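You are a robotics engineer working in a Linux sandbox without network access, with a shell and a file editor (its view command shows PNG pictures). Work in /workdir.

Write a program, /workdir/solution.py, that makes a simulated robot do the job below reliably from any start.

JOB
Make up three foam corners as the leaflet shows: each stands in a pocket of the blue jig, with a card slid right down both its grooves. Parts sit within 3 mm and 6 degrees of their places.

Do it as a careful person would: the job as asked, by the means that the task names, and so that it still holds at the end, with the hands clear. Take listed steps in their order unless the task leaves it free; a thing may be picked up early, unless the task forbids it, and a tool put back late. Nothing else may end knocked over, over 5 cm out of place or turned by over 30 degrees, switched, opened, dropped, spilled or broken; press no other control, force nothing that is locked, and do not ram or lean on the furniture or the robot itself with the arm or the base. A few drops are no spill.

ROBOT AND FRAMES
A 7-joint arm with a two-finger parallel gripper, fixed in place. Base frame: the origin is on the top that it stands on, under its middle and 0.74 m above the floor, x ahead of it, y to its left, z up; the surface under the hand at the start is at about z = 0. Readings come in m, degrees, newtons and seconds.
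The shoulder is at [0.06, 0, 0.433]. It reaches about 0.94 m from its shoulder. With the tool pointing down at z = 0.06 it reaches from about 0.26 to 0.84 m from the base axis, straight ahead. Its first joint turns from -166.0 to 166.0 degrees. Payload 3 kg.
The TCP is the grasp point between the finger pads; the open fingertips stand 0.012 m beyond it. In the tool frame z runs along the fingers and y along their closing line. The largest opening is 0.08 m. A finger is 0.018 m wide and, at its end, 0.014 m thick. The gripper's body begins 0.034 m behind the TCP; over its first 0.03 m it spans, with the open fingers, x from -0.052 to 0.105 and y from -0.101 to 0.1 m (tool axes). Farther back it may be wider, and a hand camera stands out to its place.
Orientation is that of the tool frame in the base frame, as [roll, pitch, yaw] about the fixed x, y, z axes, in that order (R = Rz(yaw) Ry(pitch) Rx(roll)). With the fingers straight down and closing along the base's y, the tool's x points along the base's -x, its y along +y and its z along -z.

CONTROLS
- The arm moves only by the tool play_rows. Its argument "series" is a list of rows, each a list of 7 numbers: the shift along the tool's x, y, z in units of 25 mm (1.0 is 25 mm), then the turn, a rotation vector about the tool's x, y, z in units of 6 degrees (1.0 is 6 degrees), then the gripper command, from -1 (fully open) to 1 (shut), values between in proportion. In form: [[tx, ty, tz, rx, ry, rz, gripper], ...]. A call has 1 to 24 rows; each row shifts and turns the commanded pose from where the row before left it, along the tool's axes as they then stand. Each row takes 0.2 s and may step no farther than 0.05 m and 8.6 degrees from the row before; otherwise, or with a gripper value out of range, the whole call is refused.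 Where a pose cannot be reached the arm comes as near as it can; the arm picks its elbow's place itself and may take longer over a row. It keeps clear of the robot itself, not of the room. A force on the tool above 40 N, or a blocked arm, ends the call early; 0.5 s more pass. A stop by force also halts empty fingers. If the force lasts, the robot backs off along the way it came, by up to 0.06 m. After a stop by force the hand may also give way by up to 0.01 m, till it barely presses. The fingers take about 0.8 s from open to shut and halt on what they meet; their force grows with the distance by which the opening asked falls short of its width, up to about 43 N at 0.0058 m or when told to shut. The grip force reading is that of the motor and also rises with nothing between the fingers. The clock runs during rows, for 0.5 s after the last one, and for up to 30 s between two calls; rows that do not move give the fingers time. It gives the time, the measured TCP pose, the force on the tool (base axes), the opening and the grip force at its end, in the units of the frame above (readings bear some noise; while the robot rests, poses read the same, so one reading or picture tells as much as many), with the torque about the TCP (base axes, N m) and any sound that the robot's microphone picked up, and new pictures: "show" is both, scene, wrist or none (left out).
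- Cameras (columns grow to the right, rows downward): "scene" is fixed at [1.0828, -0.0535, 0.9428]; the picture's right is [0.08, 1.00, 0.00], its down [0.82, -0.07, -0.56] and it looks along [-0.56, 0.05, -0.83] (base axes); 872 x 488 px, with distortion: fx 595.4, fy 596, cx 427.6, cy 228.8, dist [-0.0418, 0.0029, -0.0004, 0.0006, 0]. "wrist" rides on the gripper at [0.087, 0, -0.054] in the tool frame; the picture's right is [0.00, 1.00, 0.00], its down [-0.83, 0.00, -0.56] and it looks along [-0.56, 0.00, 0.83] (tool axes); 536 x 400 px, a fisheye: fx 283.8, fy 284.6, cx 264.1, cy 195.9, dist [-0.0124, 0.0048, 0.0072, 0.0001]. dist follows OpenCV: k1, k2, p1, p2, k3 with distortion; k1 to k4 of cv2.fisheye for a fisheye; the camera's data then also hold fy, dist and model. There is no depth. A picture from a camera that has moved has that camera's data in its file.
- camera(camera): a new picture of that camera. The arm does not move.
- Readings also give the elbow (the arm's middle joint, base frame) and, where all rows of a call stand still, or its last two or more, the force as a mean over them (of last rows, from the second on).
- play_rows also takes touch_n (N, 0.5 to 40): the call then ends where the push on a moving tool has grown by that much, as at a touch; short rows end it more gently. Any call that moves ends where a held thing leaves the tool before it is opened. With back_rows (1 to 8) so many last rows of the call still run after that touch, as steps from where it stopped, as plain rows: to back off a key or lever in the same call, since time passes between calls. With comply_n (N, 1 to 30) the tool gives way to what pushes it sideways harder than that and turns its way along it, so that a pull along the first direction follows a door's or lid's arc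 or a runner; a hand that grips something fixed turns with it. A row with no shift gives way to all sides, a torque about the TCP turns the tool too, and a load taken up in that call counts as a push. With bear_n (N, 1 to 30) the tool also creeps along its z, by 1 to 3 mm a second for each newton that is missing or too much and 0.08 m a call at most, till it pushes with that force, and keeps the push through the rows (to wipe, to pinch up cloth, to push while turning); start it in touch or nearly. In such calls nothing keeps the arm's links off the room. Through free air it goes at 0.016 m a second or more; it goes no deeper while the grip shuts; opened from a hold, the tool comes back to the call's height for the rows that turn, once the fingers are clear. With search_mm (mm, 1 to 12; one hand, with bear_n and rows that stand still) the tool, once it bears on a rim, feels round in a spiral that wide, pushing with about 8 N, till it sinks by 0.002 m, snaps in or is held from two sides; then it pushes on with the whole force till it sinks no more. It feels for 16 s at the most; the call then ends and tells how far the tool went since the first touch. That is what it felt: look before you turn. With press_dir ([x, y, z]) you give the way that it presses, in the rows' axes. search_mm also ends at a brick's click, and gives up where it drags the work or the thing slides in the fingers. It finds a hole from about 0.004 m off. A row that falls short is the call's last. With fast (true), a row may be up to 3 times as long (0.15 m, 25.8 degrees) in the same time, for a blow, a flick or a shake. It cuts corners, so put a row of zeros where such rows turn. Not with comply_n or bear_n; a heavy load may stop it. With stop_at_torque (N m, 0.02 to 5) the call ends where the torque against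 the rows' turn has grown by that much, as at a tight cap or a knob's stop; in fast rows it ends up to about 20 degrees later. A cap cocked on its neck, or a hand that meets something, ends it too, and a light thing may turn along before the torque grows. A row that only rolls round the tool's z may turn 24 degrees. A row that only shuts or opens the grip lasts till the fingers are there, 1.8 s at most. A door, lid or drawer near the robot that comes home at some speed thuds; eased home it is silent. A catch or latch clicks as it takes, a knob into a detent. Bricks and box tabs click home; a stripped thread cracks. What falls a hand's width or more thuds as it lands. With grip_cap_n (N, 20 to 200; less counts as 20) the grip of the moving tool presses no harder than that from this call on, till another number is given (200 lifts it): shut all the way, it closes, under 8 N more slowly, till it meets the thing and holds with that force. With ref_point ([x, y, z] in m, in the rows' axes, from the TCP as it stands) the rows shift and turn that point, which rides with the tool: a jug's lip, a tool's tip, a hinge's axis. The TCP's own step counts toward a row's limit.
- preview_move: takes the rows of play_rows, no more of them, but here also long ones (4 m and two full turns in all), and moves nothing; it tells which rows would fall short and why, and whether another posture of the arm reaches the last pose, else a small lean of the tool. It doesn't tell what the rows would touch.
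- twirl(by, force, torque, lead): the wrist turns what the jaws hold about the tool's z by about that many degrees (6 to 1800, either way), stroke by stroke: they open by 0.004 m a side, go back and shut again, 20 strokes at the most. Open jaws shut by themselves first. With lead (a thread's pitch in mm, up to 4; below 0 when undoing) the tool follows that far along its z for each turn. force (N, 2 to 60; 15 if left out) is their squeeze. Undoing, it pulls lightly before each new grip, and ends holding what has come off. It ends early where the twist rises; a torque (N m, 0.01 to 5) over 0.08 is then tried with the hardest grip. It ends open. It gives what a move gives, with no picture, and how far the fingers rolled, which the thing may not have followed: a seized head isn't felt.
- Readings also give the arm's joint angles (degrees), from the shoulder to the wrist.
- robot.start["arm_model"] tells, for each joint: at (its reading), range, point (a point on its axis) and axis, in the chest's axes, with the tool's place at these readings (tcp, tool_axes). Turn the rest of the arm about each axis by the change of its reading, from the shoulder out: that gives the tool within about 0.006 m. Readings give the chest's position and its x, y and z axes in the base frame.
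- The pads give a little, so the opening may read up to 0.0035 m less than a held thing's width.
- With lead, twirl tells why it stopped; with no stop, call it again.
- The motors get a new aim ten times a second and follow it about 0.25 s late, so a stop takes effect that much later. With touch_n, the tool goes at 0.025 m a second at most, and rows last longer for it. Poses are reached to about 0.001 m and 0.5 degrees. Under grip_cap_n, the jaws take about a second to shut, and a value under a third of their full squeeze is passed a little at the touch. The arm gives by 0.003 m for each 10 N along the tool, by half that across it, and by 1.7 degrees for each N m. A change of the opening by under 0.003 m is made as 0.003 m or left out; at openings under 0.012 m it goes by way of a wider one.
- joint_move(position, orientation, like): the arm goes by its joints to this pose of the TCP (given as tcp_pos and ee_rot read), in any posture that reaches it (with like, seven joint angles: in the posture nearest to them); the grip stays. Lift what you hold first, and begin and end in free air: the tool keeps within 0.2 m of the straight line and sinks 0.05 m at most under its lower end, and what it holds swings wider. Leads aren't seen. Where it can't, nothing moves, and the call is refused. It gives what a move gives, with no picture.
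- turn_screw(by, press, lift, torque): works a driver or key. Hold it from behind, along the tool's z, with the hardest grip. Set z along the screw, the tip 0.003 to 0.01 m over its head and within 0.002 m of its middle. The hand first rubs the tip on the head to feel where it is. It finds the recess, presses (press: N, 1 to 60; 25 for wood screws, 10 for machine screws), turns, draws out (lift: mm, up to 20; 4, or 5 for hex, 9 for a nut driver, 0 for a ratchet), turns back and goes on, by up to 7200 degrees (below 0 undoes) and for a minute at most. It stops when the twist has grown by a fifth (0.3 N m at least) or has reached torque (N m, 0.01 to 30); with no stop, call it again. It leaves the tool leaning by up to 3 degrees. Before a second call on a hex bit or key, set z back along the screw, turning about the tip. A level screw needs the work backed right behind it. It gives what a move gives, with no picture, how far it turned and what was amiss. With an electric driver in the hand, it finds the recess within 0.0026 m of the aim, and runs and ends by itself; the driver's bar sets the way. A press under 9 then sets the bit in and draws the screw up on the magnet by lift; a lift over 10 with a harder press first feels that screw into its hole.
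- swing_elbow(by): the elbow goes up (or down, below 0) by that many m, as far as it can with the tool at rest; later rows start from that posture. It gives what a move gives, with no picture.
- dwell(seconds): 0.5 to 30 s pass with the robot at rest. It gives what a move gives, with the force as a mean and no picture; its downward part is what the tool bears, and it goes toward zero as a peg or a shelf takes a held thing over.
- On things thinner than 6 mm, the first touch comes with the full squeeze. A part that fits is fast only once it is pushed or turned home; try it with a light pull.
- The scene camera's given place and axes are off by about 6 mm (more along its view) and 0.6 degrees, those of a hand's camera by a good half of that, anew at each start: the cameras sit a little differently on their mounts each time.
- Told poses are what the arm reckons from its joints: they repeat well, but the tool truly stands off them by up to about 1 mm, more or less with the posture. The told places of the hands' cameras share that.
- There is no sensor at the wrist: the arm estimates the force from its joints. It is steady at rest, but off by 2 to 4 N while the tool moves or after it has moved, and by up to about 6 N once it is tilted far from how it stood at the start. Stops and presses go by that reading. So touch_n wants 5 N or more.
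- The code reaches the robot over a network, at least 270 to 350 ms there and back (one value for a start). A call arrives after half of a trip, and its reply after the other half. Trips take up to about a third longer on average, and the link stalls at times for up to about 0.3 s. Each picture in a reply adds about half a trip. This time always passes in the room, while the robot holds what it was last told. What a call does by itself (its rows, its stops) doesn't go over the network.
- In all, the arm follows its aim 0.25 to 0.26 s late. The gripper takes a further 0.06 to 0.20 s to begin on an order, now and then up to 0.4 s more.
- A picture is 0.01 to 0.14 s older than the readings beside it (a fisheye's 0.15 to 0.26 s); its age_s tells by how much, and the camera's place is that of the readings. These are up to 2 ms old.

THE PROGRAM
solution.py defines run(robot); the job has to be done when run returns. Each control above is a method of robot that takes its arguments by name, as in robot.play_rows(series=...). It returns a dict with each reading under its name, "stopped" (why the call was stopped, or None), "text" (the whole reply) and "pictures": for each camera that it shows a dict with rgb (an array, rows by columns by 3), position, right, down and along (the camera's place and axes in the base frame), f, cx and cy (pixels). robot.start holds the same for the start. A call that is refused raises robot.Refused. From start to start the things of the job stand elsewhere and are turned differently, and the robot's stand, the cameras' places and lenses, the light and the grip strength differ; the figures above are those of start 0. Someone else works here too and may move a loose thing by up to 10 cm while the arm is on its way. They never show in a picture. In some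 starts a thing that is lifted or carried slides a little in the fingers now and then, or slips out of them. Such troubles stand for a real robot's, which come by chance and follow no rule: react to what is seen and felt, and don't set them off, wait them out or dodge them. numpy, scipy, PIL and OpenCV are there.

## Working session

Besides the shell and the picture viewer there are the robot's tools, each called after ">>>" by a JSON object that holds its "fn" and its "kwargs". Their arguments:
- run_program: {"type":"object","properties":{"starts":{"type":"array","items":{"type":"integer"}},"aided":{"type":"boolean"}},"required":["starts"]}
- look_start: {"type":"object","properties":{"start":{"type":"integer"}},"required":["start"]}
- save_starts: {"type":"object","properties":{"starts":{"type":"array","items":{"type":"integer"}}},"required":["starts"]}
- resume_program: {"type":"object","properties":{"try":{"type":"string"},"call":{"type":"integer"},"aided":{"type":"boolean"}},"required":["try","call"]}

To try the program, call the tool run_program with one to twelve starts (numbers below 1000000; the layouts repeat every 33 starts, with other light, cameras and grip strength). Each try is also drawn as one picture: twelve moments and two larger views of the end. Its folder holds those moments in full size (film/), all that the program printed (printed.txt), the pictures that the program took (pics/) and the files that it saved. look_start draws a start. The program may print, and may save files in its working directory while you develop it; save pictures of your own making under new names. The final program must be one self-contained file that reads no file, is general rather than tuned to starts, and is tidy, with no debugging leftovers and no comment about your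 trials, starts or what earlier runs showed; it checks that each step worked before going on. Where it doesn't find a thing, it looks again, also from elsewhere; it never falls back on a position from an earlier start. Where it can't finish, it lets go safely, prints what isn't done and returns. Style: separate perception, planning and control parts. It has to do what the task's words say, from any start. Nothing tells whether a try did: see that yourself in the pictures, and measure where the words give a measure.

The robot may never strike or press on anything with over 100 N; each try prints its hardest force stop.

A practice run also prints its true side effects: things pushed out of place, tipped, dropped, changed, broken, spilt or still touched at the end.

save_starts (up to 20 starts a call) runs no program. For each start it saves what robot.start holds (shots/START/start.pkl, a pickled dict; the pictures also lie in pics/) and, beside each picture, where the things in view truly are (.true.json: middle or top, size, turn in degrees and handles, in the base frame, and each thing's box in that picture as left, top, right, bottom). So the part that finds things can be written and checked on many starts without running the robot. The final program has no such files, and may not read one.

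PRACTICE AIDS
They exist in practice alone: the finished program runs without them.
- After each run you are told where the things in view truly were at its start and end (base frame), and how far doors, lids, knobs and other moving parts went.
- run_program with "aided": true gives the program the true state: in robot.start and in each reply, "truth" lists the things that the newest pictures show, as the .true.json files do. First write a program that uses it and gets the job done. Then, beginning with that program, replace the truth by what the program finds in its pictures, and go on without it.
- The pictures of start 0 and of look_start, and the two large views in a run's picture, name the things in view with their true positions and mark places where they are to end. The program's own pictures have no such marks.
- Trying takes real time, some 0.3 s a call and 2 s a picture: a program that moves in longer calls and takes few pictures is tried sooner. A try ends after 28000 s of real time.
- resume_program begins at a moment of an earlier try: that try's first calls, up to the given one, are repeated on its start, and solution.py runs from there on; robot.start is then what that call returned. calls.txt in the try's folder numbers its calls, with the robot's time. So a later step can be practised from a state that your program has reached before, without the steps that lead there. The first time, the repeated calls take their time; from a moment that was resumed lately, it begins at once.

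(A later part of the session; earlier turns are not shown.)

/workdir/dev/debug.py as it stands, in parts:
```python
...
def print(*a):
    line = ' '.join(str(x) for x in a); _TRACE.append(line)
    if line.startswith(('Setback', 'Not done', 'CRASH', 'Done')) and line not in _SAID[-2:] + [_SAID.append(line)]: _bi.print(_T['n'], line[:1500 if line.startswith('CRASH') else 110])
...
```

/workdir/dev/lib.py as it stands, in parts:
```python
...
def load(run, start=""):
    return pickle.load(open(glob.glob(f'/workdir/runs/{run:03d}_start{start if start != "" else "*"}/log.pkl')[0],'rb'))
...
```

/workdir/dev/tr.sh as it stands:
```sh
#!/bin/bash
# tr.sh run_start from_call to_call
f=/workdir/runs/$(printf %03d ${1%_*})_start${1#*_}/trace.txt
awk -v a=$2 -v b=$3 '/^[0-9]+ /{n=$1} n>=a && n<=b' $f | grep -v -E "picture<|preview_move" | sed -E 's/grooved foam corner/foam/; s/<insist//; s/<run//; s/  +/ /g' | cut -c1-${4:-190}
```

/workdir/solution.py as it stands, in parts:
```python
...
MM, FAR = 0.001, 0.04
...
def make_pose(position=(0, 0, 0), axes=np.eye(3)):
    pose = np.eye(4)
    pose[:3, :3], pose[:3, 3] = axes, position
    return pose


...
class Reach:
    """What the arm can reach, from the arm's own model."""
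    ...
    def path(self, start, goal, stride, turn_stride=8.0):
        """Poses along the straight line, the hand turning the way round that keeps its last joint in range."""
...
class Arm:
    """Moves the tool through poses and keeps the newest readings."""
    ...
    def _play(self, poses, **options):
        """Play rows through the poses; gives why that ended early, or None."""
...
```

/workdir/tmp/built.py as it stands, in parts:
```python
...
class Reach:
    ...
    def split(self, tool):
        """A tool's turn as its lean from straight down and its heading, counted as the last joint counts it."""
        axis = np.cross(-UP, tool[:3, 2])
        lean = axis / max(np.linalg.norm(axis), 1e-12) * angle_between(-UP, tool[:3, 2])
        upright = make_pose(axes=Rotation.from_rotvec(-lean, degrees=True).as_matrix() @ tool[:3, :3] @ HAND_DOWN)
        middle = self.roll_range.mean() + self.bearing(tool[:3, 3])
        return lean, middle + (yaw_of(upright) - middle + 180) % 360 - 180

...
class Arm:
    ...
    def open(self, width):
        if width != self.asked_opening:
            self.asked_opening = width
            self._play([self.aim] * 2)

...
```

```bash
cd /workdir; for x in "35_23 72 79" "37_29 218 224" "37_30 124 130"; do dev/tr.sh $x 130 | grep -E "^[0-9]" | sed -E 's/ q\[.*//; s/ r\[[^]]*\]//'; echo; done; dev/tr.sh 37_29 236 250 170 | sed -E 's/ q\[.*//; s/ r\[[^]]*\]//'
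```

```text
73 158s move<pick_card<face_wall n2 p[149.1 413.4 114.6] w22.5 F[-1.2, -0.5, -0.1]
74 160s feel<pick_card<face_wall n9 p[148.7 412.8 79.4] w22.5 F[-0.3, 0.9, 0.5]
75 162s pinch<take<pinch_card n2 p[148.7 412.8 79.4] w1.4 F[-0.4, 1.0, 0.3]
76 163s move<pick_card<face_wall n3 p[149. 412.8 104.4] w0.7 F[-0.1, -0.4, -0.5]
77 165s move<pick_card<face_wall n5 p[155.3 437.1 178.2] w0.7 F[0.4, -0.3, -0.2]
78 171s move<travel<face_wall n24 p[428. 475.7 214.2] w0.7 F[-0.5, 0.5, 0.2]
79 172s move<line_up<face_wall n1 p[427.9 475.7 214.4] w0.7 F[-0.6, 0.5, 0.2]

218 467s feel<pick_card<face_wall n9 p[ 85.9 314.5 79.6] w22.6 F[3.3, 2.1, -0.9]
219 469s pinch<take<pinch_card n2 p[ 86. 314.4 79.6] w1.6 F[2.9, 1.6, -0.4]
220 470s move<pick_card<face_wall n3 p[ 85.8 314.4 104.2] w0.4 F[1.3, -0.4, -0.1]
221 472s move<pick_card<face_wall n3 p[ 87. 339.2 115.1] w0.4 F[1.5, 1.4, -1.6]
222 473s move<travel<face_wall n3 p[ 88.7 358.3 224.6] w0.4 F[1.0, 1.2, -0.2]
223 474s raise_elbow<travel<face_wall n0 p[ 88. 359.3 224.6] w0.4 F[0.9, 1.3, -0.4]
224 478s move<travel<face_wall n12 p[323.8 293.8 213.3] w0.4 F[1.5, 0.2, -0.3]

125 272s move<pick_card<face_wall n2 p[109.4 335.3 115.2] w21.5 F[0.1, -0.2, 1.9]
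126 274s feel<pick_card<face_wall n9 p[109.4 335.2 80.1] w21.5 F[0.9, 1.4, 0.1]
127 276s pinch<take<pinch_card n2 p[109.3 335.1 80.2] w1.4 F[0.3, 0.7, 0.2]
128 278s move<pick_card<face_wall n3 p[109.3 335.5 105. ] w0.9 F[0.8, 1.3, -0.6]
129 279s move<pick_card<face_wall n5 p[104.1 359.8 177.5] w0.6 F[1.1, -0.5, -0.4]
130 283s move<travel<face_wall n12 p[349.1 319.1 213.5] w0.6 F[-0.3, 2.5, 0.5]

236 500s move<travel<look_at n21 p[263.1 297.4 190.3] w10.5 F[2.7, 1.5, -1.5]
 VIEW 51 wrist
 locate corner jig (419.4 312.7 -0.3 y-158.7 t0.1) merit 0.99 moved [ 0. 0.2 -0.3] [0. 0.1 0. ] err [ 1.3 -0.3 -0.3] 0.3
 locate foam (310.1 274.6 13.6 y-158.7 t0.1) merit 0.86 moved [-0.8 0.7 0.1] [-0. -0. 0.3] err [ 1.1 -0.5 -0.4] 0.3
 OFFSET 2 [-0.5 -1. 0.1] [-0. -0. 0.1] {0: 1, 1: 1}
238 506s move<travel<look_at n15 p[128.8 353.5 190.5] w10.5 F[2.4, 0.8, -0.9]
 VIEW 52 wrist
 locate card stand (129.5 366.1 -0.2 y176.0 t0.0) merit 0.40 moved [ 0.6 1.2 -0.2] [ 0. -0. -1.6] err [ -0.5 -24.9 -0.2] -0.0
240 510s move<travel<look_at n6 p[128.8 353.3 320. ] w10.5 F[1.3, 0.3, -0.3]
241 511s raise_elbow<travel<look_at n0 p[128.8 353.3 319.8] w10.5 F[1.2, 0.9, -1.2]
 VIEW 53 wrist
 find card stand (132.0 391.4 -0.9 y175.9 t0.0) merit 0.95 err [ 2. 0.4 -0.9] -0.1 2.6s
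 find card stand (132.0 391.5 -0.8 y85.9 t0.0) merit 0.72 err [ 2. 0.5 -0.8] 89.9 2.6s
Setback: the card stand wasn't where it had been.
243 517s move<travel<look_at n4 p[126. 353.6 189.8] w10.5 F[2.0, 1.2, -0.3]
 VIEW 54 wrist
 locate card stand (131.2 391.4 -0.2 y176.0 t0.0) merit 0.86 moved [ 0.8 0.1 -0.2] [ 0. -0. 0.] err [ 1.2 0.4 -0.2] -0.0
245 520s open<put_stand_back<logged n2 p[126. 353.6 189.8] w29.6 F[2.0, 0.7, -0.5]
246 521s move<travel<put_stand_back n1 p[126. 353.6 189.8] w29.6 F[2.1, 0.8, -0.4]
247 526s move<travel<put_stand_back n19 p[177.7 443.7 52. ] w29.6 F[1.7, 0.2, -0.5]
248 528s feel<put_stand_back<logged n8 p[177.3 443.6 22.6] w29.6 F[2.5, 0.0, 0.1]
249 530s pinch<take<put_stand_back n2 p[177.6 443.6 22.8] w16.4 F[3.2, -0.1, 0.5]
250 532s move<slide_stand<put_stand_back n4 p[176.7 413.6 22.9] w16.4 F[1.6, 0.6, -0.3]
```

```bash
cd /workdir; dev/tr.sh 37_27 424 446 230 | grep -E "^[0-9]|Setback" | sed -E 's/ F\[[^]]*\]//; s/out of reach.*/OOR/'; sed -n 1,158p src/c_find.py
```

```text
424 1018s open<pick_card<face_wall n2 p[110.5 356.4 210.1] r[180.0, -4.5, 65.5] w22.0 q[ 69 -3 13 166 -3 13 -161] 
425 1021s move<travel<pick_card n10 p[200.6 331.7 190.1] r[-179.9, 0.1, -0.9] w22.0 q[ 60 2 7 163 -1 15 -112] 
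427 1028s move<travel<look_at n19 p[136.3 351.9 319.9] r[-180.0, -4.4, -102.3] w22.0 q[ 51 -23 28 157 14 49 -11] 
428 1029s raise_elbow<travel<look_at n0 p[136.3 351.8 319.8] r[179.9, -4.4, -102.1] w22.0 q[ 73 -21 5 158 2 47 -2] OOR
430 1036s move<travel<look_at n11 p[383.3 246.5 419.9] r[179.9, -4.4, -142.5] w22.0 q[ 51 -22 -13 142 -5 64 4] 
433 1047s move<travel<look_at n10 p[ 37.9 359.7 319.9] r[-179.9, -4.5, -86.0] w22.0 q[ 84 -21 10 157 4 48 -4] 
435 1054s move<travel<look_at n10 p[188.6 336.3 320.5] r[180.0, -4.1, -15.1] w22.0 q[ 83 -24 -14 161 -14 43 -84] 
437 1062s move<travel<look_at n17 p[169.7 342.4 419.9] r[-180.0, -4.5, -107.4] w22.0 q[ 68 -30 4 149 2 65 -2] 
440 1072s move<travel<look_at n1 p[169.7 342.5 419.9] r[180.0, -4.5, -107.2] w22.0 q[ 68 -30 4 149 2 65 -2] 
441 1076s move<travel<look_at n8 p[-109.2 318.4 320. ] r[179.6, -3.9, -156.2] w22.0 q[157 -30 -44 160 -24 45 110] 
442 1077s raise_elbow<travel<look_at n0 p[-108.9 318.5 319.9] r[179.6, -4.1, -156.0] w22.0 q[157 -30 -44 160 -24 44 110] OOR
444 1087s move<travel<look_at n24 p[352. 207.9 419. ] r[179.9, -4.4, -168.5] w22.0 q[ 93 -50 -51 148 -35 76 55] STOP stopped in row 21: the arm was blocked (forearm on something outside); the commanded pose is no
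Setback: stopped in row 21: the arm was blocked (forearm on something outside); the commanded pose is now the measured one.
445 1088s move<travel<withdraw n1 p[353.3 208.3 419.2] r[179.9, -4.4, -168.5] w22.0 q[ 93 -50 -51 147 -35 76 55] hardest press of base, trunk or arm so far: 56 N | stops so far: 1
446 1090s raise_elbow<travel<withdraw n0 p[353.4 208.6 419.2] r[179.9, -4.4, -168.5] w22.0 q[ 58 -33 -22 149 -10 66 33] OOR

def doubts(across, height, lean, yaw):
    """Six figures of doubt about a pose, from millimetres and degrees."""
    return np.array([across * MM, across * MM, height * MM, lean, lean, yaw])


class Kind:
    """How a kind of thing is looked for: by the outline of its main face, of one colour, at one height."""

    def __init__(self, solid, colour, outline, level, foot, yaws, lean):
        self.solid, self.colour, self.outline = solid, colour, np.array(outline) * MM
        self.level, self.foot, self.yaws, self.lean = level * MM, foot * MM, yaws, lean


def rectangle(length, width):
    return [(-length / 2, -width / 2), (length / 2, -width / 2), (length / 2, width / 2), (-length / 2, width / 2)]


FOAMS = Kind(FOAM, "white", [(-45, -45), (-25, -45), (-25, 25), (45, 25), (45, 45), (-45, 45)],
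             105, 5, range(0, 360, 6), 3.0)
JIGS = Kind(JIG, "blue", rectangle(345, 120), 14, 0, range(0, 180, 3), 0.1)
STANDS = Kind(STAND, "wood", rectangle(170, 170), 6, 0, range(0, 90, 4), 0.1)
WORKSPACE = np.array([[-0.25, -0.85], [1.1, 0.85]])


def plan_pixels(view, level, area, cell):
    """The pixels of a grid on a level plane, and which of them the picture covers."""
    xs, ys = (np.arange(area[0][i], area[1][i], cell) for i in (0, 1))
    pixels = view.project(np.dstack([*np.meshgrid(xs, ys), np.full((len(ys), len(xs)), level)]))
    return pixels, view.frames(pixels, 2)


def outline_candidates(view, kind, area, count):
    """Poses where the kind's colour fills its outline and an edge runs round it, the best first."""
    cell = 3 * MM
    half = int(np.linalg.norm(kind.outline, axis=1).max() / cell) + 6
    pixels, covered = plan_pixels(view, kind.level, area, cell)
    colour = np.pad(view.sample(view.colour(kind.colour), pixels) * covered, half).astype(np.float32)
    flat = view.sample(view.image, pixels)
    dx, dy = (np.pad(cv2.Sobel(flat, cv2.CV_32F, *order, scale=1 / 8) * covered[..., None],
                     ((half, half), (half, half), (0, 0))) for order in ((1, 0), (0, 1)))
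    xx, xy, yy = (dx * dx).sum(axis=2), (dx * dy).sum(axis=2), (dy * dy).sum(axis=2)
    best, turns = np.zeros(covered.shape, np.float32), np.zeros(covered.shape)

    def mean_under(image, mask):
        return cv2.matchTemplate(image, (mask / mask.sum()).astype(np.float32), cv2.TM_CCORR)

    for yaw in kind.yaws:
        corners = np.round((kind.outline @ turn(UP, yaw)[:2, :2].T / cell + half) * 16).astype(np.int32)
        inside, *lines = np.zeros((3, 2 * half + 1, 2 * half + 1), np.uint8)
        cv2.fillPoly(inside, [corners], 1, shift=4)
        for i, (a, b) in enumerate(zip(corners, np.roll(corners, -1, axis=0))):
            cv2.line(lines[i % 2], a.tolist(), b.tolist(), 1, shift=4)
        c, s = float(np.cos(np.radians(yaw))), float(np.sin(np.radians(yaw)))
        slopes = [np.sqrt(np.abs(a * a * xx + 2 * a * b * xy + b * b * yy)) for a, b in ((-s, c), (c, s))]
        edges = 0
        for line, across, along in zip(lines, slopes, slopes[::-1]):
            strength = np.maximum(across - 1.2 * along - 1, 0)
            edges = edges + mean_under(cv2.GaussianBlur(strength / (strength + 5), (0, 0), 0.8), line) / 2
        filled = mean_under(colour, cv2.erode(inside, np.ones((3, 3), np.uint8)))
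        if kind.solid is not FOAM:
            edges = edges + 0.4 * (filled - mean_under(colour, cv2.dilate(inside, np.ones((9, 9), np.uint8)) - inside))
        score = edges * ramp(filled, 0.1, 0.7)
        turns[score > best] = yaw
        best = np.maximum(best, score)
    found = []
    while len(found) < count and best.max() > 0.1:
        row, column = np.unravel_index(best.argmax(), best.shape)
        found.append(level_pose(area[0][0] + column * cell, area[0][1] + row * cell, kind.foot, turns[row, column]))
        cv2.circle(best, (int(column), int(row)), 8, 0, -1)
    return found


def likeness(view, solid, pose, others=()):
    """From 0 to 1: how well the picture shows that thing at that pose."""
    edges, count = edge_support(view, solid, pose, others)
    colours = colour_support(view, solid, pose, others)[0]
    return edges * ramp(colours, 0.3, 0.7) * ramp(count / len(solid.edge_points), 0.03, 0.14)


def stands_on_table(view, solid, pose):
    """Whether table or board shows round a thing's foot."""
    radius = np.abs(solid.corners[:, :2]).max(axis=0) * 1.15 + 20 * MM
    angles = np.radians(np.arange(0, 360, 10))
    ring = np.clip(np.c_[np.cos(angles), np.sin(angles)] * 1.3, -1, 1) * radius
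    points = transform(pose, np.c_[ring, np.zeros(len(ring))])
    pixels = view.project(points[view.sees(points, [(solid, pose)])])
    return np.sum(view.sample(view.colour("table") + view.colour("wood"), pixels)) > max(0.25 * len(pixels), 3)


def locate(view, solid, guess, doubt, others=(), ranges=None, pivot=np.eye(4)):
    """A thing's pose near a guess, and its likeness there."""
    starts = [guess] + (search_nearby(view, solid, guess, ranges, others, pivot) if ranges else [])
    fits = [fit_edges([view], solid, start, doubt, others, prior=guess)[0] for start in starts]
    merits = [likeness(view, solid, pose, others) for pose in fits]
    best = int(np.argmax(merits)) if max(merits) > merits[0] + 0.05 else 0
    return fits[best], merits[best]


def slide_ranges(across, yaw, step=1.5):
    return {0: (across * MM, step * MM), 1: (across * MM, step * MM), 5: (yaw, step * 1.3)}


def placed(pose, parts):
    return [(solid, pose @ place) for solid, place in parts]


def cards_in(stand, slots):
    return [(CARD, stand @ SLOTS[i]) for i in slots]


def cards_show(view, stand, load, others=()):
    """From 0 to 1: how much kraft shows where the cards of a stand would be."""
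    cards = placed(stand, load)
    shares, counts = np.array([colour_support(view, *card, [*others, (STAND, stand), *cards[:i], *cards[i + 1:]])
                               for i, card in enumerate(cards)]).T
    return ramp((shares @ counts + 8) / (counts.sum() + 10), -0.1, 0.75)


def find_things(view, kind, area=WORKSPACE, others=(), tries=6, load=()):
    """Things of a kind that stand upright within an area: (pose, likeness), the best first.

    The load is what such a thing carries, as (shape, pose in its frame).
    """
    height_doubt = 2.0 if view.calibrated else 8.0
    doubt = doubts(10, height_doubt, max(kind.lean, height_doubt / 8), 6)
    found = []
    for candidate in outline_candidates(view, kind, area, tries):
        if kind is FOAMS and any(apart(candidate, pose)[0] < 0.06 and merit > 0.7 for pose, merit in found):
            continue
        for yaw in {JIG: (0, 180), STAND: (0, 90)}.get(kind.solid, (0,)):
            guess = candidate @ level_pose(0, 0, 0, yaw)
            if stands_on_table(view, kind.solid, guess):
                pose, merit = locate(view, kind.solid, guess, doubt, [*others, *placed(guess, load)],
                                     slide_ranges(9, 6, 2.2))
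                found.append((pose, merit * (cards_show(view, pose, load, others) if kind is STANDS and load else 1)))
    kept = []
    for pose, merit in sorted(found, key=lambda item: -item[1]):
        better = [(kind.solid, other) for other, _ in kept]
        if gap([(kind.solid, pose)], [*better, *others]) > -8 * MM:
            kept.append((pose, likeness(view, FOAM, pose, [*others, *better]) if kind is FOAMS else merit))
    return sorted(kept, key=lambda item: -item[1])


def table_edge(view, start, others):
    """The table's edge as a pose on it whose y points off the table, sought along the y of the start pose."""
    sides, lengths = np.arange(-0.12, 0.125, 0.01), np.arange(0, 0.35, MM)
    points = transform(start, [[x, y, 0] for x in sides for y in lengths])
    seen = view.sees(points, others).reshape(len(sides), -1)
    table = view.sample(view.colour("table"), view.project(points).reshape(len(sides), -1, 2))
    ends = np.cumsum((table - 0.5) * seen, axis=1).argmax(axis=1)
    clear = np.array([10 < end < len(lengths) - 10 and row[end - 10:end + 10].all() for row, end in zip(seen, ends)])
    if clear.sum() < 6:
        return None
    slope, length = siegelslopes(lengths[ends[clear]] + MM / 2, sides[clear])
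    return start @ level_pose(0, length, 0, np.degrees(np.arctan(slope)))
```

View /workdir/runs/037_start27/film.png

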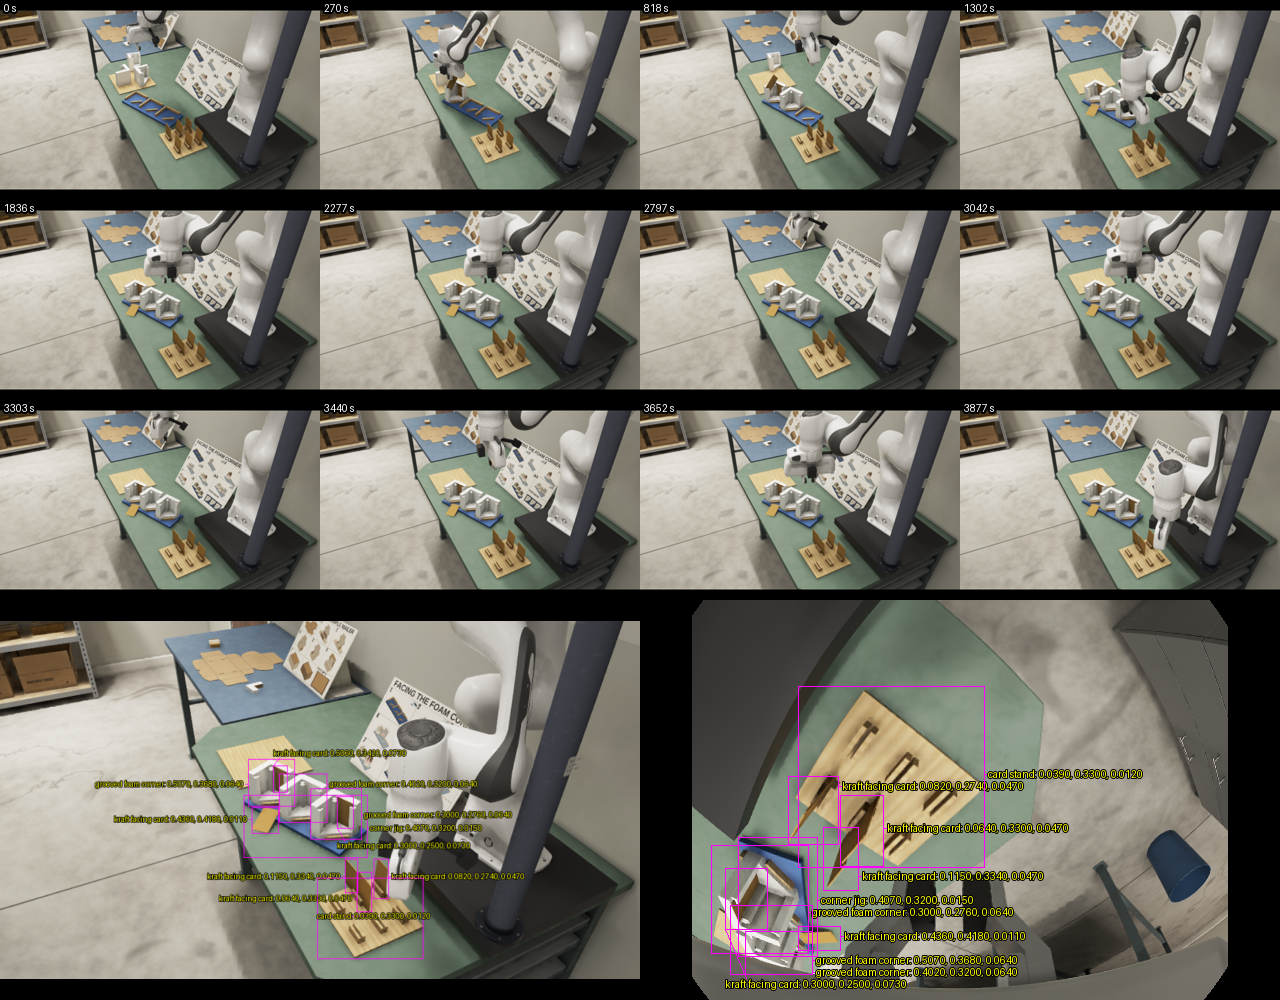

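```bash
cd /workdir; cat > dev/telbow.py <<'E'
import glob,re,sys,numpy as np
from scipy.spatial.transform import Rotation as R
def elbow(q):
    r=R.from_euler('ZYZ',q[:3],degrees=True)
    return np.array([0.06,0,0.433])+r.apply([0.0825,0,0.316])
for f in sorted(glob.glob(sys.argv[1])):
    E=[]
    for l in open(f):
        m=re.match(r'(\d+) \d+s (\S+) .* p\[([^\]]*)\].* q\[([^\]]*)\]',l)
        if m:
            q=np.array(m[4].split(),float); p=np.array(m[3].split(),float)/1e3; e=elbow(q)
            E.append((int(m[1]),m[2],e,p,q,'blocked' in l))
    e=np.array([x[2] for x in E]); i=e[:,1].argmin(); j=e[:,0].argmin(); k=e[:,2].argmin()
    print(f.split('/')[1],'miny %.2f@%d minx %.2f@%d minz %.2f'%(e[i,1],E[i][0],e[j,0],E[j][0],e[k,2]), 'hand y %.2f'%np.mean([x[3][1] for x in E]),[(x[0],x[2].round(2).tolist()) for x in E if x[5]][:4])
E
python3 dev/telbow.py 'runs/03[57]*/trace.txt'; python3 dev/telbow.py 'runs/029*/trace.txt'
cat runs/0[2-3]*/trace.txt | grep "locate card stand" | python3 -c "
import sys,re,numpy as np
r=[]
for l in sys.stdin:
    m=re.search(r'merit ([\d.]+) .*err \[([^\]]*)\]',l)
    if m: r.append((float(m[1]),np.linalg.norm(np.array(m[2].split(),float)[:2])))
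r=np.array(r); g=r[r[:,1]<4,0]; print(len(g),np.sort(g)[:25]); print(np.sort(r[r[:,1]>=4,0])[::-1][:20])"
```

```text
035_start18 miny -0.19@194 minx -0.02@12 minz 0.42 hand y -0.08 []
035_start19 miny -0.02@17 minx -0.07@16 minz 0.41 hand y 0.35 []
035_start20 miny -0.08@3 minx -0.05@14 minz 0.37 hand y 0.32 []
035_start21 miny -0.03@16 minx -0.05@15 minz 0.40 hand y 0.35 []
035_start22 miny -0.02@17 minx -0.09@16 minz 0.41 hand y 0.36 []
035_start23 miny -0.10@208 minx -0.04@15 minz 0.39 hand y 0.34 []
037_start24 miny -0.11@384 minx -0.09@13 minz 0.40 hand y 0.24 []
037_start25 miny -0.10@89 minx -0.05@17 minz 0.44 hand y 0.30 []
037_start27 miny -0.22@1323 minx -0.12@13 minz 0.39 hand y 0.34 [(444, [0.13, -0.21, 0.68]), (820, [0.15, -0.21, 0.67]), (1023, [0.13, -0.21, 0.67]), (1100, [0.14, -0.21, 0.67])]
037_start28 miny -0.02@16 minx -0.07@12 minz 0.42 hand y 0.34 []
037_start29 miny -0.03@241 minx -0.12@15 minz 0.44 hand y 0.32 []
037_start30 miny -0.03@15 minx -0.12@14 minz 0.48 hand y 0.34 []
037_start31 miny -0.03@18 minx -0.10@14 minz 0.43 hand y 0.31 []
037_start32 miny -0.07@3 minx -0.04@15 minz 0.41 hand y 0.35 []
037_start36 miny -0.02@17 minx -0.02@16 minz 0.43 hand y 0.35 []
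029_start1 miny -0.05@2 minx -0.06@13 minz 0.50 hand y 0.31 []
029_start14 miny -0.03@3 minx 0.03@17 minz 0.50 hand y 0.36 []
029_start15 miny -0.08@188 minx -0.06@187 minz 0.40 hand y 0.35 []
029_start4 miny -0.03@17 minx -0.10@16 minz 0.40 hand y 0.36 []
029_start5 miny -0.02@21 minx -0.09@17 minz 0.41 hand y 0.36 []
029_start8 miny -0.17@24 minx 0.00@15 minz 0.39 hand y 0.02 []
181 [0.7  0.72 0.72 0.74 0.75 0.76 0.76 0.76 0.77 0.77 0.77 0.77 0.77 0.77
 0.78 0.78 0.78 0.78 0.78 0.79 0.79 0.79 0.79 0.79 0.79]
[0.58 0.55 0.53 0.49 0.45 0.4  0.16 0.15 0.14 0.14 0.13 0.13 0.13 0.13
 0.13 0.13 0.12 0.12 0.12 0.12]
```

```bash
cd /workdir; cat src/c_stray.py src/d_stray.py
```

```text
CARD_FACE = np.array(list(itertools.product(np.linspace(-22, 22, 7), [0], np.linspace(-37.5, 37.5, 11)))) * MM
FOAM_FRAME = 0.96 * (FOAM.edge_points - FOAM.middle)[np.abs(FOAM.edge_points[:, :2]).max(axis=1) > 44 * MM][::5]
CARD_OUTLINE = np.array([[-25.5, 0, 0], [25.5, 0, 0], [25.5, 0, 82], [-25.5, 0, 82]]) * MM
END_FOR_END = turn_about(CARD.middle, [0, 1, 0], 180)
FOAM_LOOKALIKES = [turn_about(*change) for change in [
    (FOAM.middle, APEX, 180), *((FOAM.middle, way, 180) for way in WALL_WAYS), (FOAM.middle, UP, 90), (FOAM.middle, UP, -90),
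    *((APEX_FOOT, unit(UP + WALL_WAYS.sum(axis=0)), angle) for angle in (120, -120))]]


def stray_evidence(view, solid, things):
    """A map: 1 where a card's or corner's colour shows that no known one explains, 0 where one could hide, else -1."""
    def covered(parts):
        cover = np.zeros(view.image.shape[:2], np.uint8)
        for part, pose in parts:
            pixels = view.project(transform(pose, part.edge_points))
            cv2.fillConvexPoly(cover, cv2.convexHull(np.round(pixels).astype(np.int32)), 1)
        return cv2.dilate(cover, np.ones((5, 5), np.uint8)) > 0

    colour = view.colour("kraft" if solid is CARD else "pale")
    colour = cv2.morphologyEx(colour, cv2.MORPH_OPEN, np.ones((5, 5), np.uint8))
    hiding = view.hand + tall(things)
    hidden, alike = covered(hiding), covered([thing for thing in hiding if (thing[0] is CARD) == (solid is CARD)])
    return cv2.GaussianBlur((np.where(hidden, colour, 2 * colour - 1) * ~alike).astype(np.float32), (0, 0), 1.5)


def stray_hints(views, maps, area, size, count=3):
    """Places within an area where the views agree on evidence of a thing of some size, the likeliest first."""
    cell = 6 * MM
    grid = np.stack(np.meshgrid(*(np.arange(*span, cell) for span in [*area.T, (MM, 0.125)]), indexing="ij"), axis=-1)
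    votes = 0
    for view, evidence in zip(views, maps):
        vote = evidence_at(view, evidence, grid.reshape(len(grid), -1, 3))
        votes = votes + np.minimum(vote, 3 * vote).reshape(grid.shape[:3])
    mass, hints = gaussian_filter(np.maximum(votes - len(views) / 3, 0), size / 4 / cell, mode="constant"), []
    mass *= np.exp(-(np.linalg.norm(grid[..., :2] - area.mean(axis=0), axis=-1) / 0.2) ** 2)
    while len(hints) < count and mass.max() > 0.01:
        hints.append(grid[np.unravel_index(mass.argmax(), mass.shape)])
        mass[np.linalg.norm((grid - hints[-1])[..., :2], axis=-1) < size] = 0
    return hints


def breed(merits, mean, scatter, spread, tribes):
    """Rows of figures that have the most merit, bred from random ones round a mean; the best first."""
    chance, brood = np.random.default_rng(0), 40
    rows = mean + scatter * chance.uniform(-1, 1, (4000, len(mean)))
    best = np.argsort(-merits(rows))[:3 * tribes:3]
    for scale in np.geomspace(1, 0.04, 22):
        changes = chance.normal(0, scale, (tribes, brood, len(mean))) * spread
        changes[:, 0] = 0
        rows = (rows[best, None] + changes).reshape(-1, len(mean))
        scores = merits(rows)
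        best = scores.reshape(tribes, brood).argmax(axis=1) + brood * np.arange(tribes)
    return rows[best[np.argsort(-scores[best])]]


def distinct(poses):
    return [pose for i, pose in enumerate(poses) if all(apart(pose, other)[1] > 5 for other in poses[:i])]


def evidence_at(view, evidence, points):
    pixels = view.project(points)
    return view.sample(evidence, pixels) * view.frames(pixels)


def stray_guesses(views, maps, solid, hint, tribes):
    """Poses of a thing near a hint that cover the most evidence; the best first."""
    def merits(rows):
        middles, axes = rows[:, :3], Rotation.from_rotvec(rows[:, 3:], degrees=True).as_matrix()
        points = middles[:, None] + (CARD_FACE if solid is CARD else FOAM_FRAME) @ axes.transpose(0, 2, 1)
        total = 10 * np.minimum(points[..., 2].min(axis=1), 0)
        for view, evidence in zip(views, maps):
            weight = 1.0
            if solid is CARD:
                weight = np.abs(np.sum(unit(view.eye - middles) * axes[..., 1], axis=1))
                weight *= (np.linalg.norm(view.eye - hint) / np.linalg.norm(view.eye - middles, axis=1)) ** 2
            total += weight * evidence_at(view, evidence, points).mean(axis=1)
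        return total

    rows = breed(merits, np.r_[hint, 0, 0, 0], doubts(15, 15, 160, 160), doubts(8, 8, 22, 22), tribes)
    return [step_pose(row) @ make_pose(-solid.middle) for row in rows]


def fit_stray(views, solid, guess, things):
    """A thing's pose near a guess, its likeness there, and the weight of the edges that bear it out."""
    pose = fit_edges(views, solid, guess, doubts(5, 5, 6, 6), things, (8, 6, 4, 3, 2) if solid is FOAM else (4, 3, 2, 2))[0]
    edges, counts = np.array([edge_support(view, solid, pose, things) for view in views]).T
    colours, areas = np.array([colour_support(view, solid, pose, things) for view in views]).T
    merit = edges @ counts / (counts.sum() + 10) * ramp(colours @ areas / (areas.sum() + 10), 0.3, 0.7)
    return pose, merit, (merit - 0.5) * (counts.sum() if merit > 0.5 else 1)


def find_stray(views, solid, area, things):
    """The pose and the likeness of a card or corner that lies anyhow within an area and is none of the known things."""
    maps, fits = [stray_evidence(view, solid, things) for view in views], [(None, 0.0, -1.0)]
    size, tribes, lookalikes = (0.09, 30, FOAM_LOOKALIKES) if solid is FOAM else (0.06, 12, [])
    for hint in stray_hints(views, maps, area, size):
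        guesses = distinct(stray_guesses(views, maps, solid, hint, tribes))
        near = [fit_stray(views, solid, guess, things) for guess in guesses[:tribes // 3]]
        best = max(near, key=lambda fit: fit[2])[0]
        near += [fit_stray(views, solid, best @ change, things) for change in lookalikes]
        fits += [fit for fit in near if lowest(solid, fit[0]) > -8 * MM]
        if max(fit[1] for fit in fits) > 0.72:
            break
    return max(fits, key=lambda fit: fit[2])[:2]


def find_leaflet(view, jig):
    """The pose and the likeness of the leaflet, which leans back near the jig and faces it."""
    def merits(rows):
        axes = Rotation.from_rotvec(rows[:, 2:] * UP, degrees=True).as_matrix() @ LEANING
        feet = rows[:, None] * [1, 1, 0]
        inside, outside = (feet + points @ axes.transpose(0, 2, 1) for points in rims)
        within, beyond = (evidence_at(view, evidence, points).mean(axis=1) for points in (inside, outside))
        on_table = evidence_at(view, view.colour("table"), outside[:, rims[1][:, 2] < 0]).mean(axis=1)
        facing = np.einsum("ni,ni->n", axes[..., 1], unit(feet[:, 0] - jig[:3, 3])) > 0.5
        return facing * (2 * within - beyond + on_table)

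    face = LEAFLET.edge_points[LEAFLET.edge_points[:, 1] == 0][::5]
    rims = [LEAFLET.middle + (face - LEAFLET.middle) * scale for scale in (0.9, 1.1)]
    evidence = cv2.GaussianBlur(2 * view.colour("pale") - 1, (0, 0), 2.5)
    rows = breed(merits, np.r_[jig[:2, 3], 0], [0.5, 0.5, 180], [0.04, 0.04, 12], 60)
    guesses = distinct([level_pose(x, y, 0, yaw) @ make_pose(axes=LEANING) for x, y, yaw in rows])
    fits = [locate(view, LEAFLET, guess, doubts(12, 12, 1, 2), (), slide_ranges(18, 5, 3)) for guess in guesses[:6]]
    return max(fits, key=lambda fit: fit[1])


SCOOP_OPENING, SCOOP_ANGLES, OVERHANG = 28 * MM, (30, 35, 40, 45), 28 * MM
HALF_TURN = level_pose(0, 0, 0, 180)
FACE_UP = make_pose((0, -CARD_HEIGHT / 2, MM), turn([1, 0, 0], -90))


def stands_at(card, place):
    """Whether a card stands at a place, whichever way round or up."""
    offset = transform(inverse(place), transform(card, CARD.middle)) - CARD.middle
    return np.all(np.abs(offset) < np.array([5, 2, 4]) * MM) and min(np.abs(np.diag(card.T @ place)[1:3])) > 0.99


def hand_has_room(poses, opening, things, edge, margin=2 * MM):
    """Whether the hand keeps clear of the things and of the table, which ends at its edge, at all these poses."""
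    for tool in poses:
        points = points_of(whole_hand(tool, opening))
        beyond, above = transform(inverse(edge), points)[:, 1:].T
        if np.maximum(beyond, above).min() < margin or gap_from(points, things) < margin:
            return False
    return True


def scoops(reach, card, edge, things):
    """Ways to take a stray card by a free end, which one pad raises till it lies along the fingers.

    Each is the tool's poses from the approach to the pinch, and the card in the tool's frame.
    """
    held = card_in_hand(CARD_GRIP_DEPTHS[0])
    for lying in sorted((card, card @ END_FOR_END), key=lambda pose: -pose[2, 2]):
        lying = lying if lying[2, 1] > 0 else lying @ HALF_TURN
        slope = np.degrees(np.arctan2(lying[2, 2], lying[2, 1]))
        if slope < -10 or abs(lying[2, 0]) > 0.5:
            continue
        for rise in sorted({min(90 - slope, angle) for angle in SCOOP_ANGLES}):
            raised = lying @ make_pose(axes=turn([1, 0, 0], -rise))
            contact = transform(raised, [0, -SCOOP_OPENING / 2, CARD_HEIGHT - MM])
            ends = [transform(lying, turn([1, 0, 0], -angle) @ UP * (CARD_HEIGHT + room)) for angle, room
                    in [(0, 5 * MM)] + [(angle, -1.5 * MM) for angle in np.arange(0, rise - 12, 6)]]
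            for tool in sorted((raised @ flip @ inverse(held) for flip in (np.eye(4), HALF_TURN)),
                               key=lambda pose: -reach.roll_spare(pose)):
                way = [shifted(tool, end - contact) for end in ends * (len(ends) > 1)] + [tool]
                way.insert(0, backed_off(way[0], 0.03))
                if reach.allows(way, 0.01) and hand_has_room(way[:2] + way[:1:-3], SCOOP_OPENING, things, edge):
                    yield way, held


def footing(card):
    """A level pose on the table under a card's middle, with its y along the card."""
    return level_pose(*transform(card, CARD.middle)[:2], 0, np.degrees(np.arctan2(-card[0, 2], card[1, 2])))


def card_can_slide(card, shift, things):
    count = int(np.linalg.norm(shift) / (6 * MM)) + 1
    points = transform(card, CARD.edge_points) + np.arange(1, count + 1)[:, None, None] / count * shift
    return gap_from(points.reshape(-1, 3), things) > -1.5 * MM


def plan_press(reach, card, shift, twist, edge, things):
    """Where fingertips can press on a card to drag and twist it: the tool at the start and end, and the opening."""
    place = footing(card)
    downhill = -np.sign(card[2, 2]) * (abs(card[2, 2]) > 0.1)
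    grips = [(0, 0, 46 * MM)] if twist else itertools.product(
        np.array([22, 10] if downhill else [0, -20, 20]) * MM * (downhill or 1), (90, 60, 120, 30, 150, 0), [8 * MM])
    for (along, yaw, opening), flip in itertools.product(grips, (0, 180)):
        start = place @ make_pose((0, along, FINGERTIP + 3 * MM), turn(UP, yaw + flip) @ HAND_DOWN)
        goal = make_pose(start[:3, 3] + shift, turn(UP, twist) @ start[:3, :3])
        way = [start, *reach.path(start, goal, 0.02, 15)]
        if (min(map(reach.radius, way)) > CARD_RADIUS - 0.04 and reach.allows(way)
                and inside_edge(edge, goal) > 5 * MM and hand_has_room(way, opening, tall(things), edge)):
            height = transform(card, CARD.middle + along * UP)[2] + 0.02 * np.tan(np.arccos(abs(card[2, 1])))
            return shifted(start, height * UP), goal, opening
    return None


def plan_drag(reach, card, edge, things):
    """The next drag that brings a lying card towards a place where its end juts over the table's edge."""
    if abs(card[2, 1]) < 0.8:
        return None
    place = footing(card)
    along, askew = transform(inverse(edge), place[:3, 3])[0], (yaw_of(place) - yaw_of(edge) + 90) % 180 - 90
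    wanted = askew if abs(askew) < 40 else 20 * np.sign(askew)
    inside = CARD_HEIGHT / 2 * np.cos(np.radians(wanted)) - OVERHANG
    goals = [edge @ level_pose(along + x, -inside, 0, wanted) for x in np.arange(-0.15, 0.16, 0.03)]
    goals = [goal for goal in goals if any(scoops(reach, goal @ FACE_UP, edge, things))]
    stops = [shifted(place, turn(UP, yaw_of(card) + yaw)[:, 0] * length)
             for yaw in range(0, 360, 15) for length in (0.04, 0.07, 0.1, 0.14)]
    stops = [stop for stop in stops if inside_edge(edge, stop) > 0.025 and gap([(CARD, stop @ FACE_UP)], things) > 4 * MM
             and card_can_slide(card, (stop - place)[:3, 3], things)]
    routes = [(goal, goal) for goal in goals] + list(itertools.product(stops, goals))
    on_table = transform(card, CARD_OUTLINE)[:, 2].max() < 5 * MM
    for stop, goal in sorted(routes, key=lambda r: apart(place, r[0])[0] + 1.2 * apart(*r)[0] + 0.03 * (r[0] is not r[1])):
        shift, direct = (stop - place)[:3, 3], stop is goal
        if card_can_slide(*((card, shift) if direct else (stop @ FACE_UP, (goal - stop)[:3, 3])), things):
            twist = np.clip(2.5 * (wanted - askew), -70, 70) * (direct and on_table)
            press = plan_press(reach, card, shift, twist, edge, things)
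            if press is not None:
                return press
    return None


def plan_shove(reach, card, edge, things):
    """A push on a card's side edge that slides it off what it leans on: the tool at the start and at the end."""
    side = unit(max(card[:3, 0], card[:3, 2], key=lambda axis: -abs(axis[2])) * [1, 1, 0])
    points = transform(card, CARD.edge_points)
    for height, sign, aside, yaw in itertools.product((0.01, 0.028, 0.046, 0.06), (1, -1), (0, 5, -5, 10, -10),
                                                      range(0, 360, 90)):
        way, level = sign * side, points[np.abs(points[:, 2] - height - 4 * MM) < 3 * MM]
        if len(level) and inside_edge(edge, shifted(card, 0.09 * way)) > 0.04:
            touch = level[(level @ way).argmin()] + aside * MM * np.cross(UP, way)
            start = make_pose([*(touch - 0.028 * way)[:2], height + FINGERTIP], np.c_[way, np.cross(UP, way), UP]
                              @ turn(UP, yaw) @ HAND_DOWN)
            poses = [shifted(start, length * way) for length in np.linspace(0, 0.09, 7)]
            if (min(map(reach.radius, poses)) > CARD_RADIUS - 0.04 and reach.allows(poses)
                    and card_can_slide(card, 0.07 * way, things) and gap(whole_hand(start, 0), [(CARD, card)]) > 2 * MM
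                    and hand_has_room(poses, 0, things, edge)):
                return start, poses[-1]
    return None


HINGE, HOOK, SADDLE_OPENING = np.array([14.75, -14.75, 0]) * MM, np.array([-9, 9, 92]) * MM, 66 * MM


def lies_like_a_roof(foam):
    return foam[2, :3] @ APEX > 0.9


def plan_tipping(reach, foam, edge, things, margin=0.0):
    """Poses of the shut fingers that slip under the ridge of a corner lying like a roof, and tip it onto its floor."""
    def tipped(angle):
        return foam @ turn_about(HINGE, np.cross(UP, APEX), angle)

    if inside_edge(edge, tipped(90)) < 0.03 + margin or gap([(FOAM, tipped(80))], tall(things)) <= margin:
        return None
    for lean in (45, 35):
        tool = foam @ make_pose(HOOK, turn(np.cross(APEX, UP), lean) @ np.c_[-UP, np.cross(APEX, UP), -APEX])
        tool = tool @ make_pose((-11 * MM, 0, -3 * MM))
        way = [backed_off(tool, 0.035)] + [shifted(tool, transform(tipped(angle), HOOK) - transform(foam, HOOK))
                                           for angle in range(0, 64, 9)]
        if (reach.allows(way, LEAST_SPARE + margin, 15 + 2 * margin / MM)
                and gap(whole_hand(way[0], 0), things) > margin and hand_has_room(way, 0, things, edge)):
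            return way
    return None


def plan_saddle(reach, foam, edge, things):
    """How fingers astride its ridge drag a corner to where it can be tipped: as for a press on a card."""
    ridge = transform(foam, APEX_FOOT + 45 * MM * UP)
    along = unit(foam[:3, 2] * [1, 1, 0])
    starts = [make_pose(ridge - (SADDLE_OPENING / 2 - FINGERTIP) * UP, np.c_[way, np.cross(way, UP), -UP])
              for way in (along, -along)]
    shifts = [np.zeros(3)] + [turn(UP, yaw)[:, 0] * length for length in (0.04, 0.08, 0.13) for yaw in range(0, 360, 30)]
    moves = sorted(itertools.product(shifts, range(-150, 151, 30)), key=lambda m: np.linalg.norm(m[0]) + abs(m[1]) * MM / 2)
    for shift, twist in moves[1:]:
        changes = [shifted(turn_about(ridge, UP, part * twist), part * shift) for part in np.linspace(0, 1, 7)]
        if (plan_tipping(reach, changes[-1] @ foam, edge, things, 10 * MM)
                and all(gap([(FOAM, change @ foam)], things) > -4 * MM for change in changes)):
            for start in starts:
                way = [change @ start for change in changes]
                headings = [reach.split(pose)[1] for pose in way]
                if (reach.allows(way) and np.ptp(headings) < 180
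                        and hand_has_room(way, SADDLE_OPENING, tall(things), edge)):
                    return start, way[-1], SADDLE_OPENING
    return None
```

```bash
cd /workdir; sed -n 24,32p runs/037_start24/calls.txt | cut -c1-200; cat > dev/exp9.py <<'E'

import pickle
def run(robot):
    start = pickle.load(open('/workdir/shots/24/start.pkl', 'rb'))
    reach = Reach(start)
    arm = Arm(robot, reach, [])
    arm.asked_opening = 0.0
    goal = make_pose((0.3023, 0.3196, 0.138), Rotation.from_euler('xyz', [179.8, 0.5, 10.9], degrees=True).as_matrix())
    poses = reach.path(arm.aim, goal, 25 * MM)
    print(len(poses))
    for i in range(0, len(poses), 3):
        arm._play(poses[i:i + 3], show='wrist')
        print(np.round(arm.tool[:3, 3] * 1e3), arm.reply['ft_force'], arm.opening, [(np.round(np.array(t['centre']) * 1e3).tolist(), t['tilt']) for t in arm.reply['truth'] if 'foam' in t['name'] and t['centre'][2] > 0.07])
E
cat src/*.py dev/exp9.py > solution.py
cat runs/0[2-3]*/trace.txt | python3 -c "
import sys,re,numpy as np
for l in sys.stdin:
    m=re.search(r'locate grooved foam corner \(\S+ \S+ (\S+) .*merit ([\d.]+) moved \[([^\]]*)\] \[([^\]]*)\]',l)
    if m and float(m[1])>18 and float(m[2])>0.6:
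        d=np.array(m[3].split(),float); r=np.array(m[4].split(),float)
        if abs(d[2])>4 or np.linalg.norm(r)>6: print(m[1],m[2],d,r)
" | head -50
```

```text
24 64.2 s play_rows
25 66.6 s play_rows
26 68.4 s play_rows
27 69.5 s play_rows
28 74.2 s play_rows
29 75.7 s swing_elbow
30 76.7 s play_rows
31 77.8 s play_rows
32 79.8 s play_rows
145.5 0.82 [ 0.7 -0.1 -4.9] [-0.6 -0.3 -0.2]
37.3 0.78 [-0.1 -9.9 -1.3] [-7.   0.3 -0.4]
105.1 0.80 [-22.7  -2.7 -20.2] [-1.5 -1.  -0.5]
138.9 0.62 [ 5.4  0.3 14.1] [ 0.2 -0.3  0. ]
141.5 0.83 [ 5.7 -0.7 16.7] [-0.6 -4.6  0.2]
32.3 0.80 [ -1.7 -14.3 -15.9] [-9.3  0.9 -0.5]
62.9 0.83 [ 2.9 -3.4 -6.5] [-2.4 -1.8  0.3]
120.7 0.88 [ 7.7  2.9 -5. ] [ 1.8 -4.9 -0.7]
72.8 0.85 [-8.9  0.1  9.9] [-0.2  5.8 -0.5]
61.8 0.93 [-2.7 -0.6 -5.1] [-0.2  3.1  0.2]
130.1 0.74 [-17.9  -0.2   4.2] [-0.1 11.6 -0. ]
```

>>> {"fn": "resume_program", "kwargs": {"try": "037_start24", "call": 27, "aided": true}}

```text
start 24: the program ran to its end; ended at 79 s after 6 calls; force stops 0; side effects: fc corner2 is still touched; picture: runs/038_start24/film.png
truly, at the start (base frame, m): corner jig middle [0.404, 0.305, 0.015], turned 10.0 degrees; grooved foam corner middle [0.9, 0.252, 0.054], turned 137.0 degrees; kraft facing card middle [0.167, 0.394, 0.047], turned 180.0 degrees; kraft facing card middle [0.167, 0.335, 0.047], turned 180.0 degrees; grooved foam corner middle [0.665, 0.275, 0.056], turned -89.0 degrees; kraft facing card middle [0.167, 0.284, 0.047], turned 180.0 degrees; kraft facing card middle [0.083, 0.39, 0.047], turned 180.0 degrees; grooved foam corner middle [0.745, 0.463, 0.056], turned -131.0 degrees; kraft facing card middle [0.083, 0.335, 0.047], turned 180.0 degrees; kraft facing card middle [0.083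, 0.28, 0.047], turned 180.0 degrees; corner leaflet middle [0.443, 0.037, 0.133], turned -172.0 degrees; card stand middle [0.125, 0.337, 0.012], turned 180.0 degrees
truly, at the end (base frame, m): corner jig middle [0.404, 0.305, 0.015], turned 10.0 degrees; grooved foam corner middle [0.9, 0.252, 0.054], turned 137.0 degrees; kraft facing card middle [0.167, 0.394, 0.047], turned 180.0 degrees; kraft facing card middle [0.167, 0.335, 0.047], turned 180.0 degrees; grooved foam corner middle [0.344, 0.293, 0.095], turned 10.0 degrees; kraft facing card middle [0.167, 0.284, 0.047], turned 180.0 degrees; kraft facing card middle [0.083, 0.39, 0.047], turned 180.0 degrees; grooved foam corner middle [0.745, 0.463, 0.056], turned -131.0 degrees; kraft facing card middle [0.083, 0.335, 0.047], turned 180.0 degrees; kraft facing card middle [0.083, 0.28, 0.047], turned 180.0 degrees; card stand middle [0.125, 0.337, 0.012], turned 180.0 degrees; corner leaflet middle [0.443, 0.037, 0.133], turned -172.0 degrees; corner board middle [0.73, 0.334, 0.003], turned 179.0 degrees
17
[630. 275. 137.] [0.6, -1.7, 0.7] 0.0199 [([596.0, 266.0, 83.0], 13)]
[560. 284. 138.] [2.4, -1.1, 1.6] 0.0191 [([536.0, 258.0, 83.0], 23)]
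[489. 294. 138.] [1.2, 0.6, 0.4] 0.0191 [([492.0, 249.0, 91.0], 51)]
[419. 304. 138.] [-0.6, -0.2, 1.1] 0.0192 [([441.0, 260.0, 95.0], 58)]
[350. 313. 138.] [0.3, -0.9, -0.3] 0.0192 [([384.0, 277.0, 94.0], 58)]
[303. 320. 138.] [-0.9, 0.6, -0.2] 0.0192 [([344.0, 293.0, 95.0], 59)]
```

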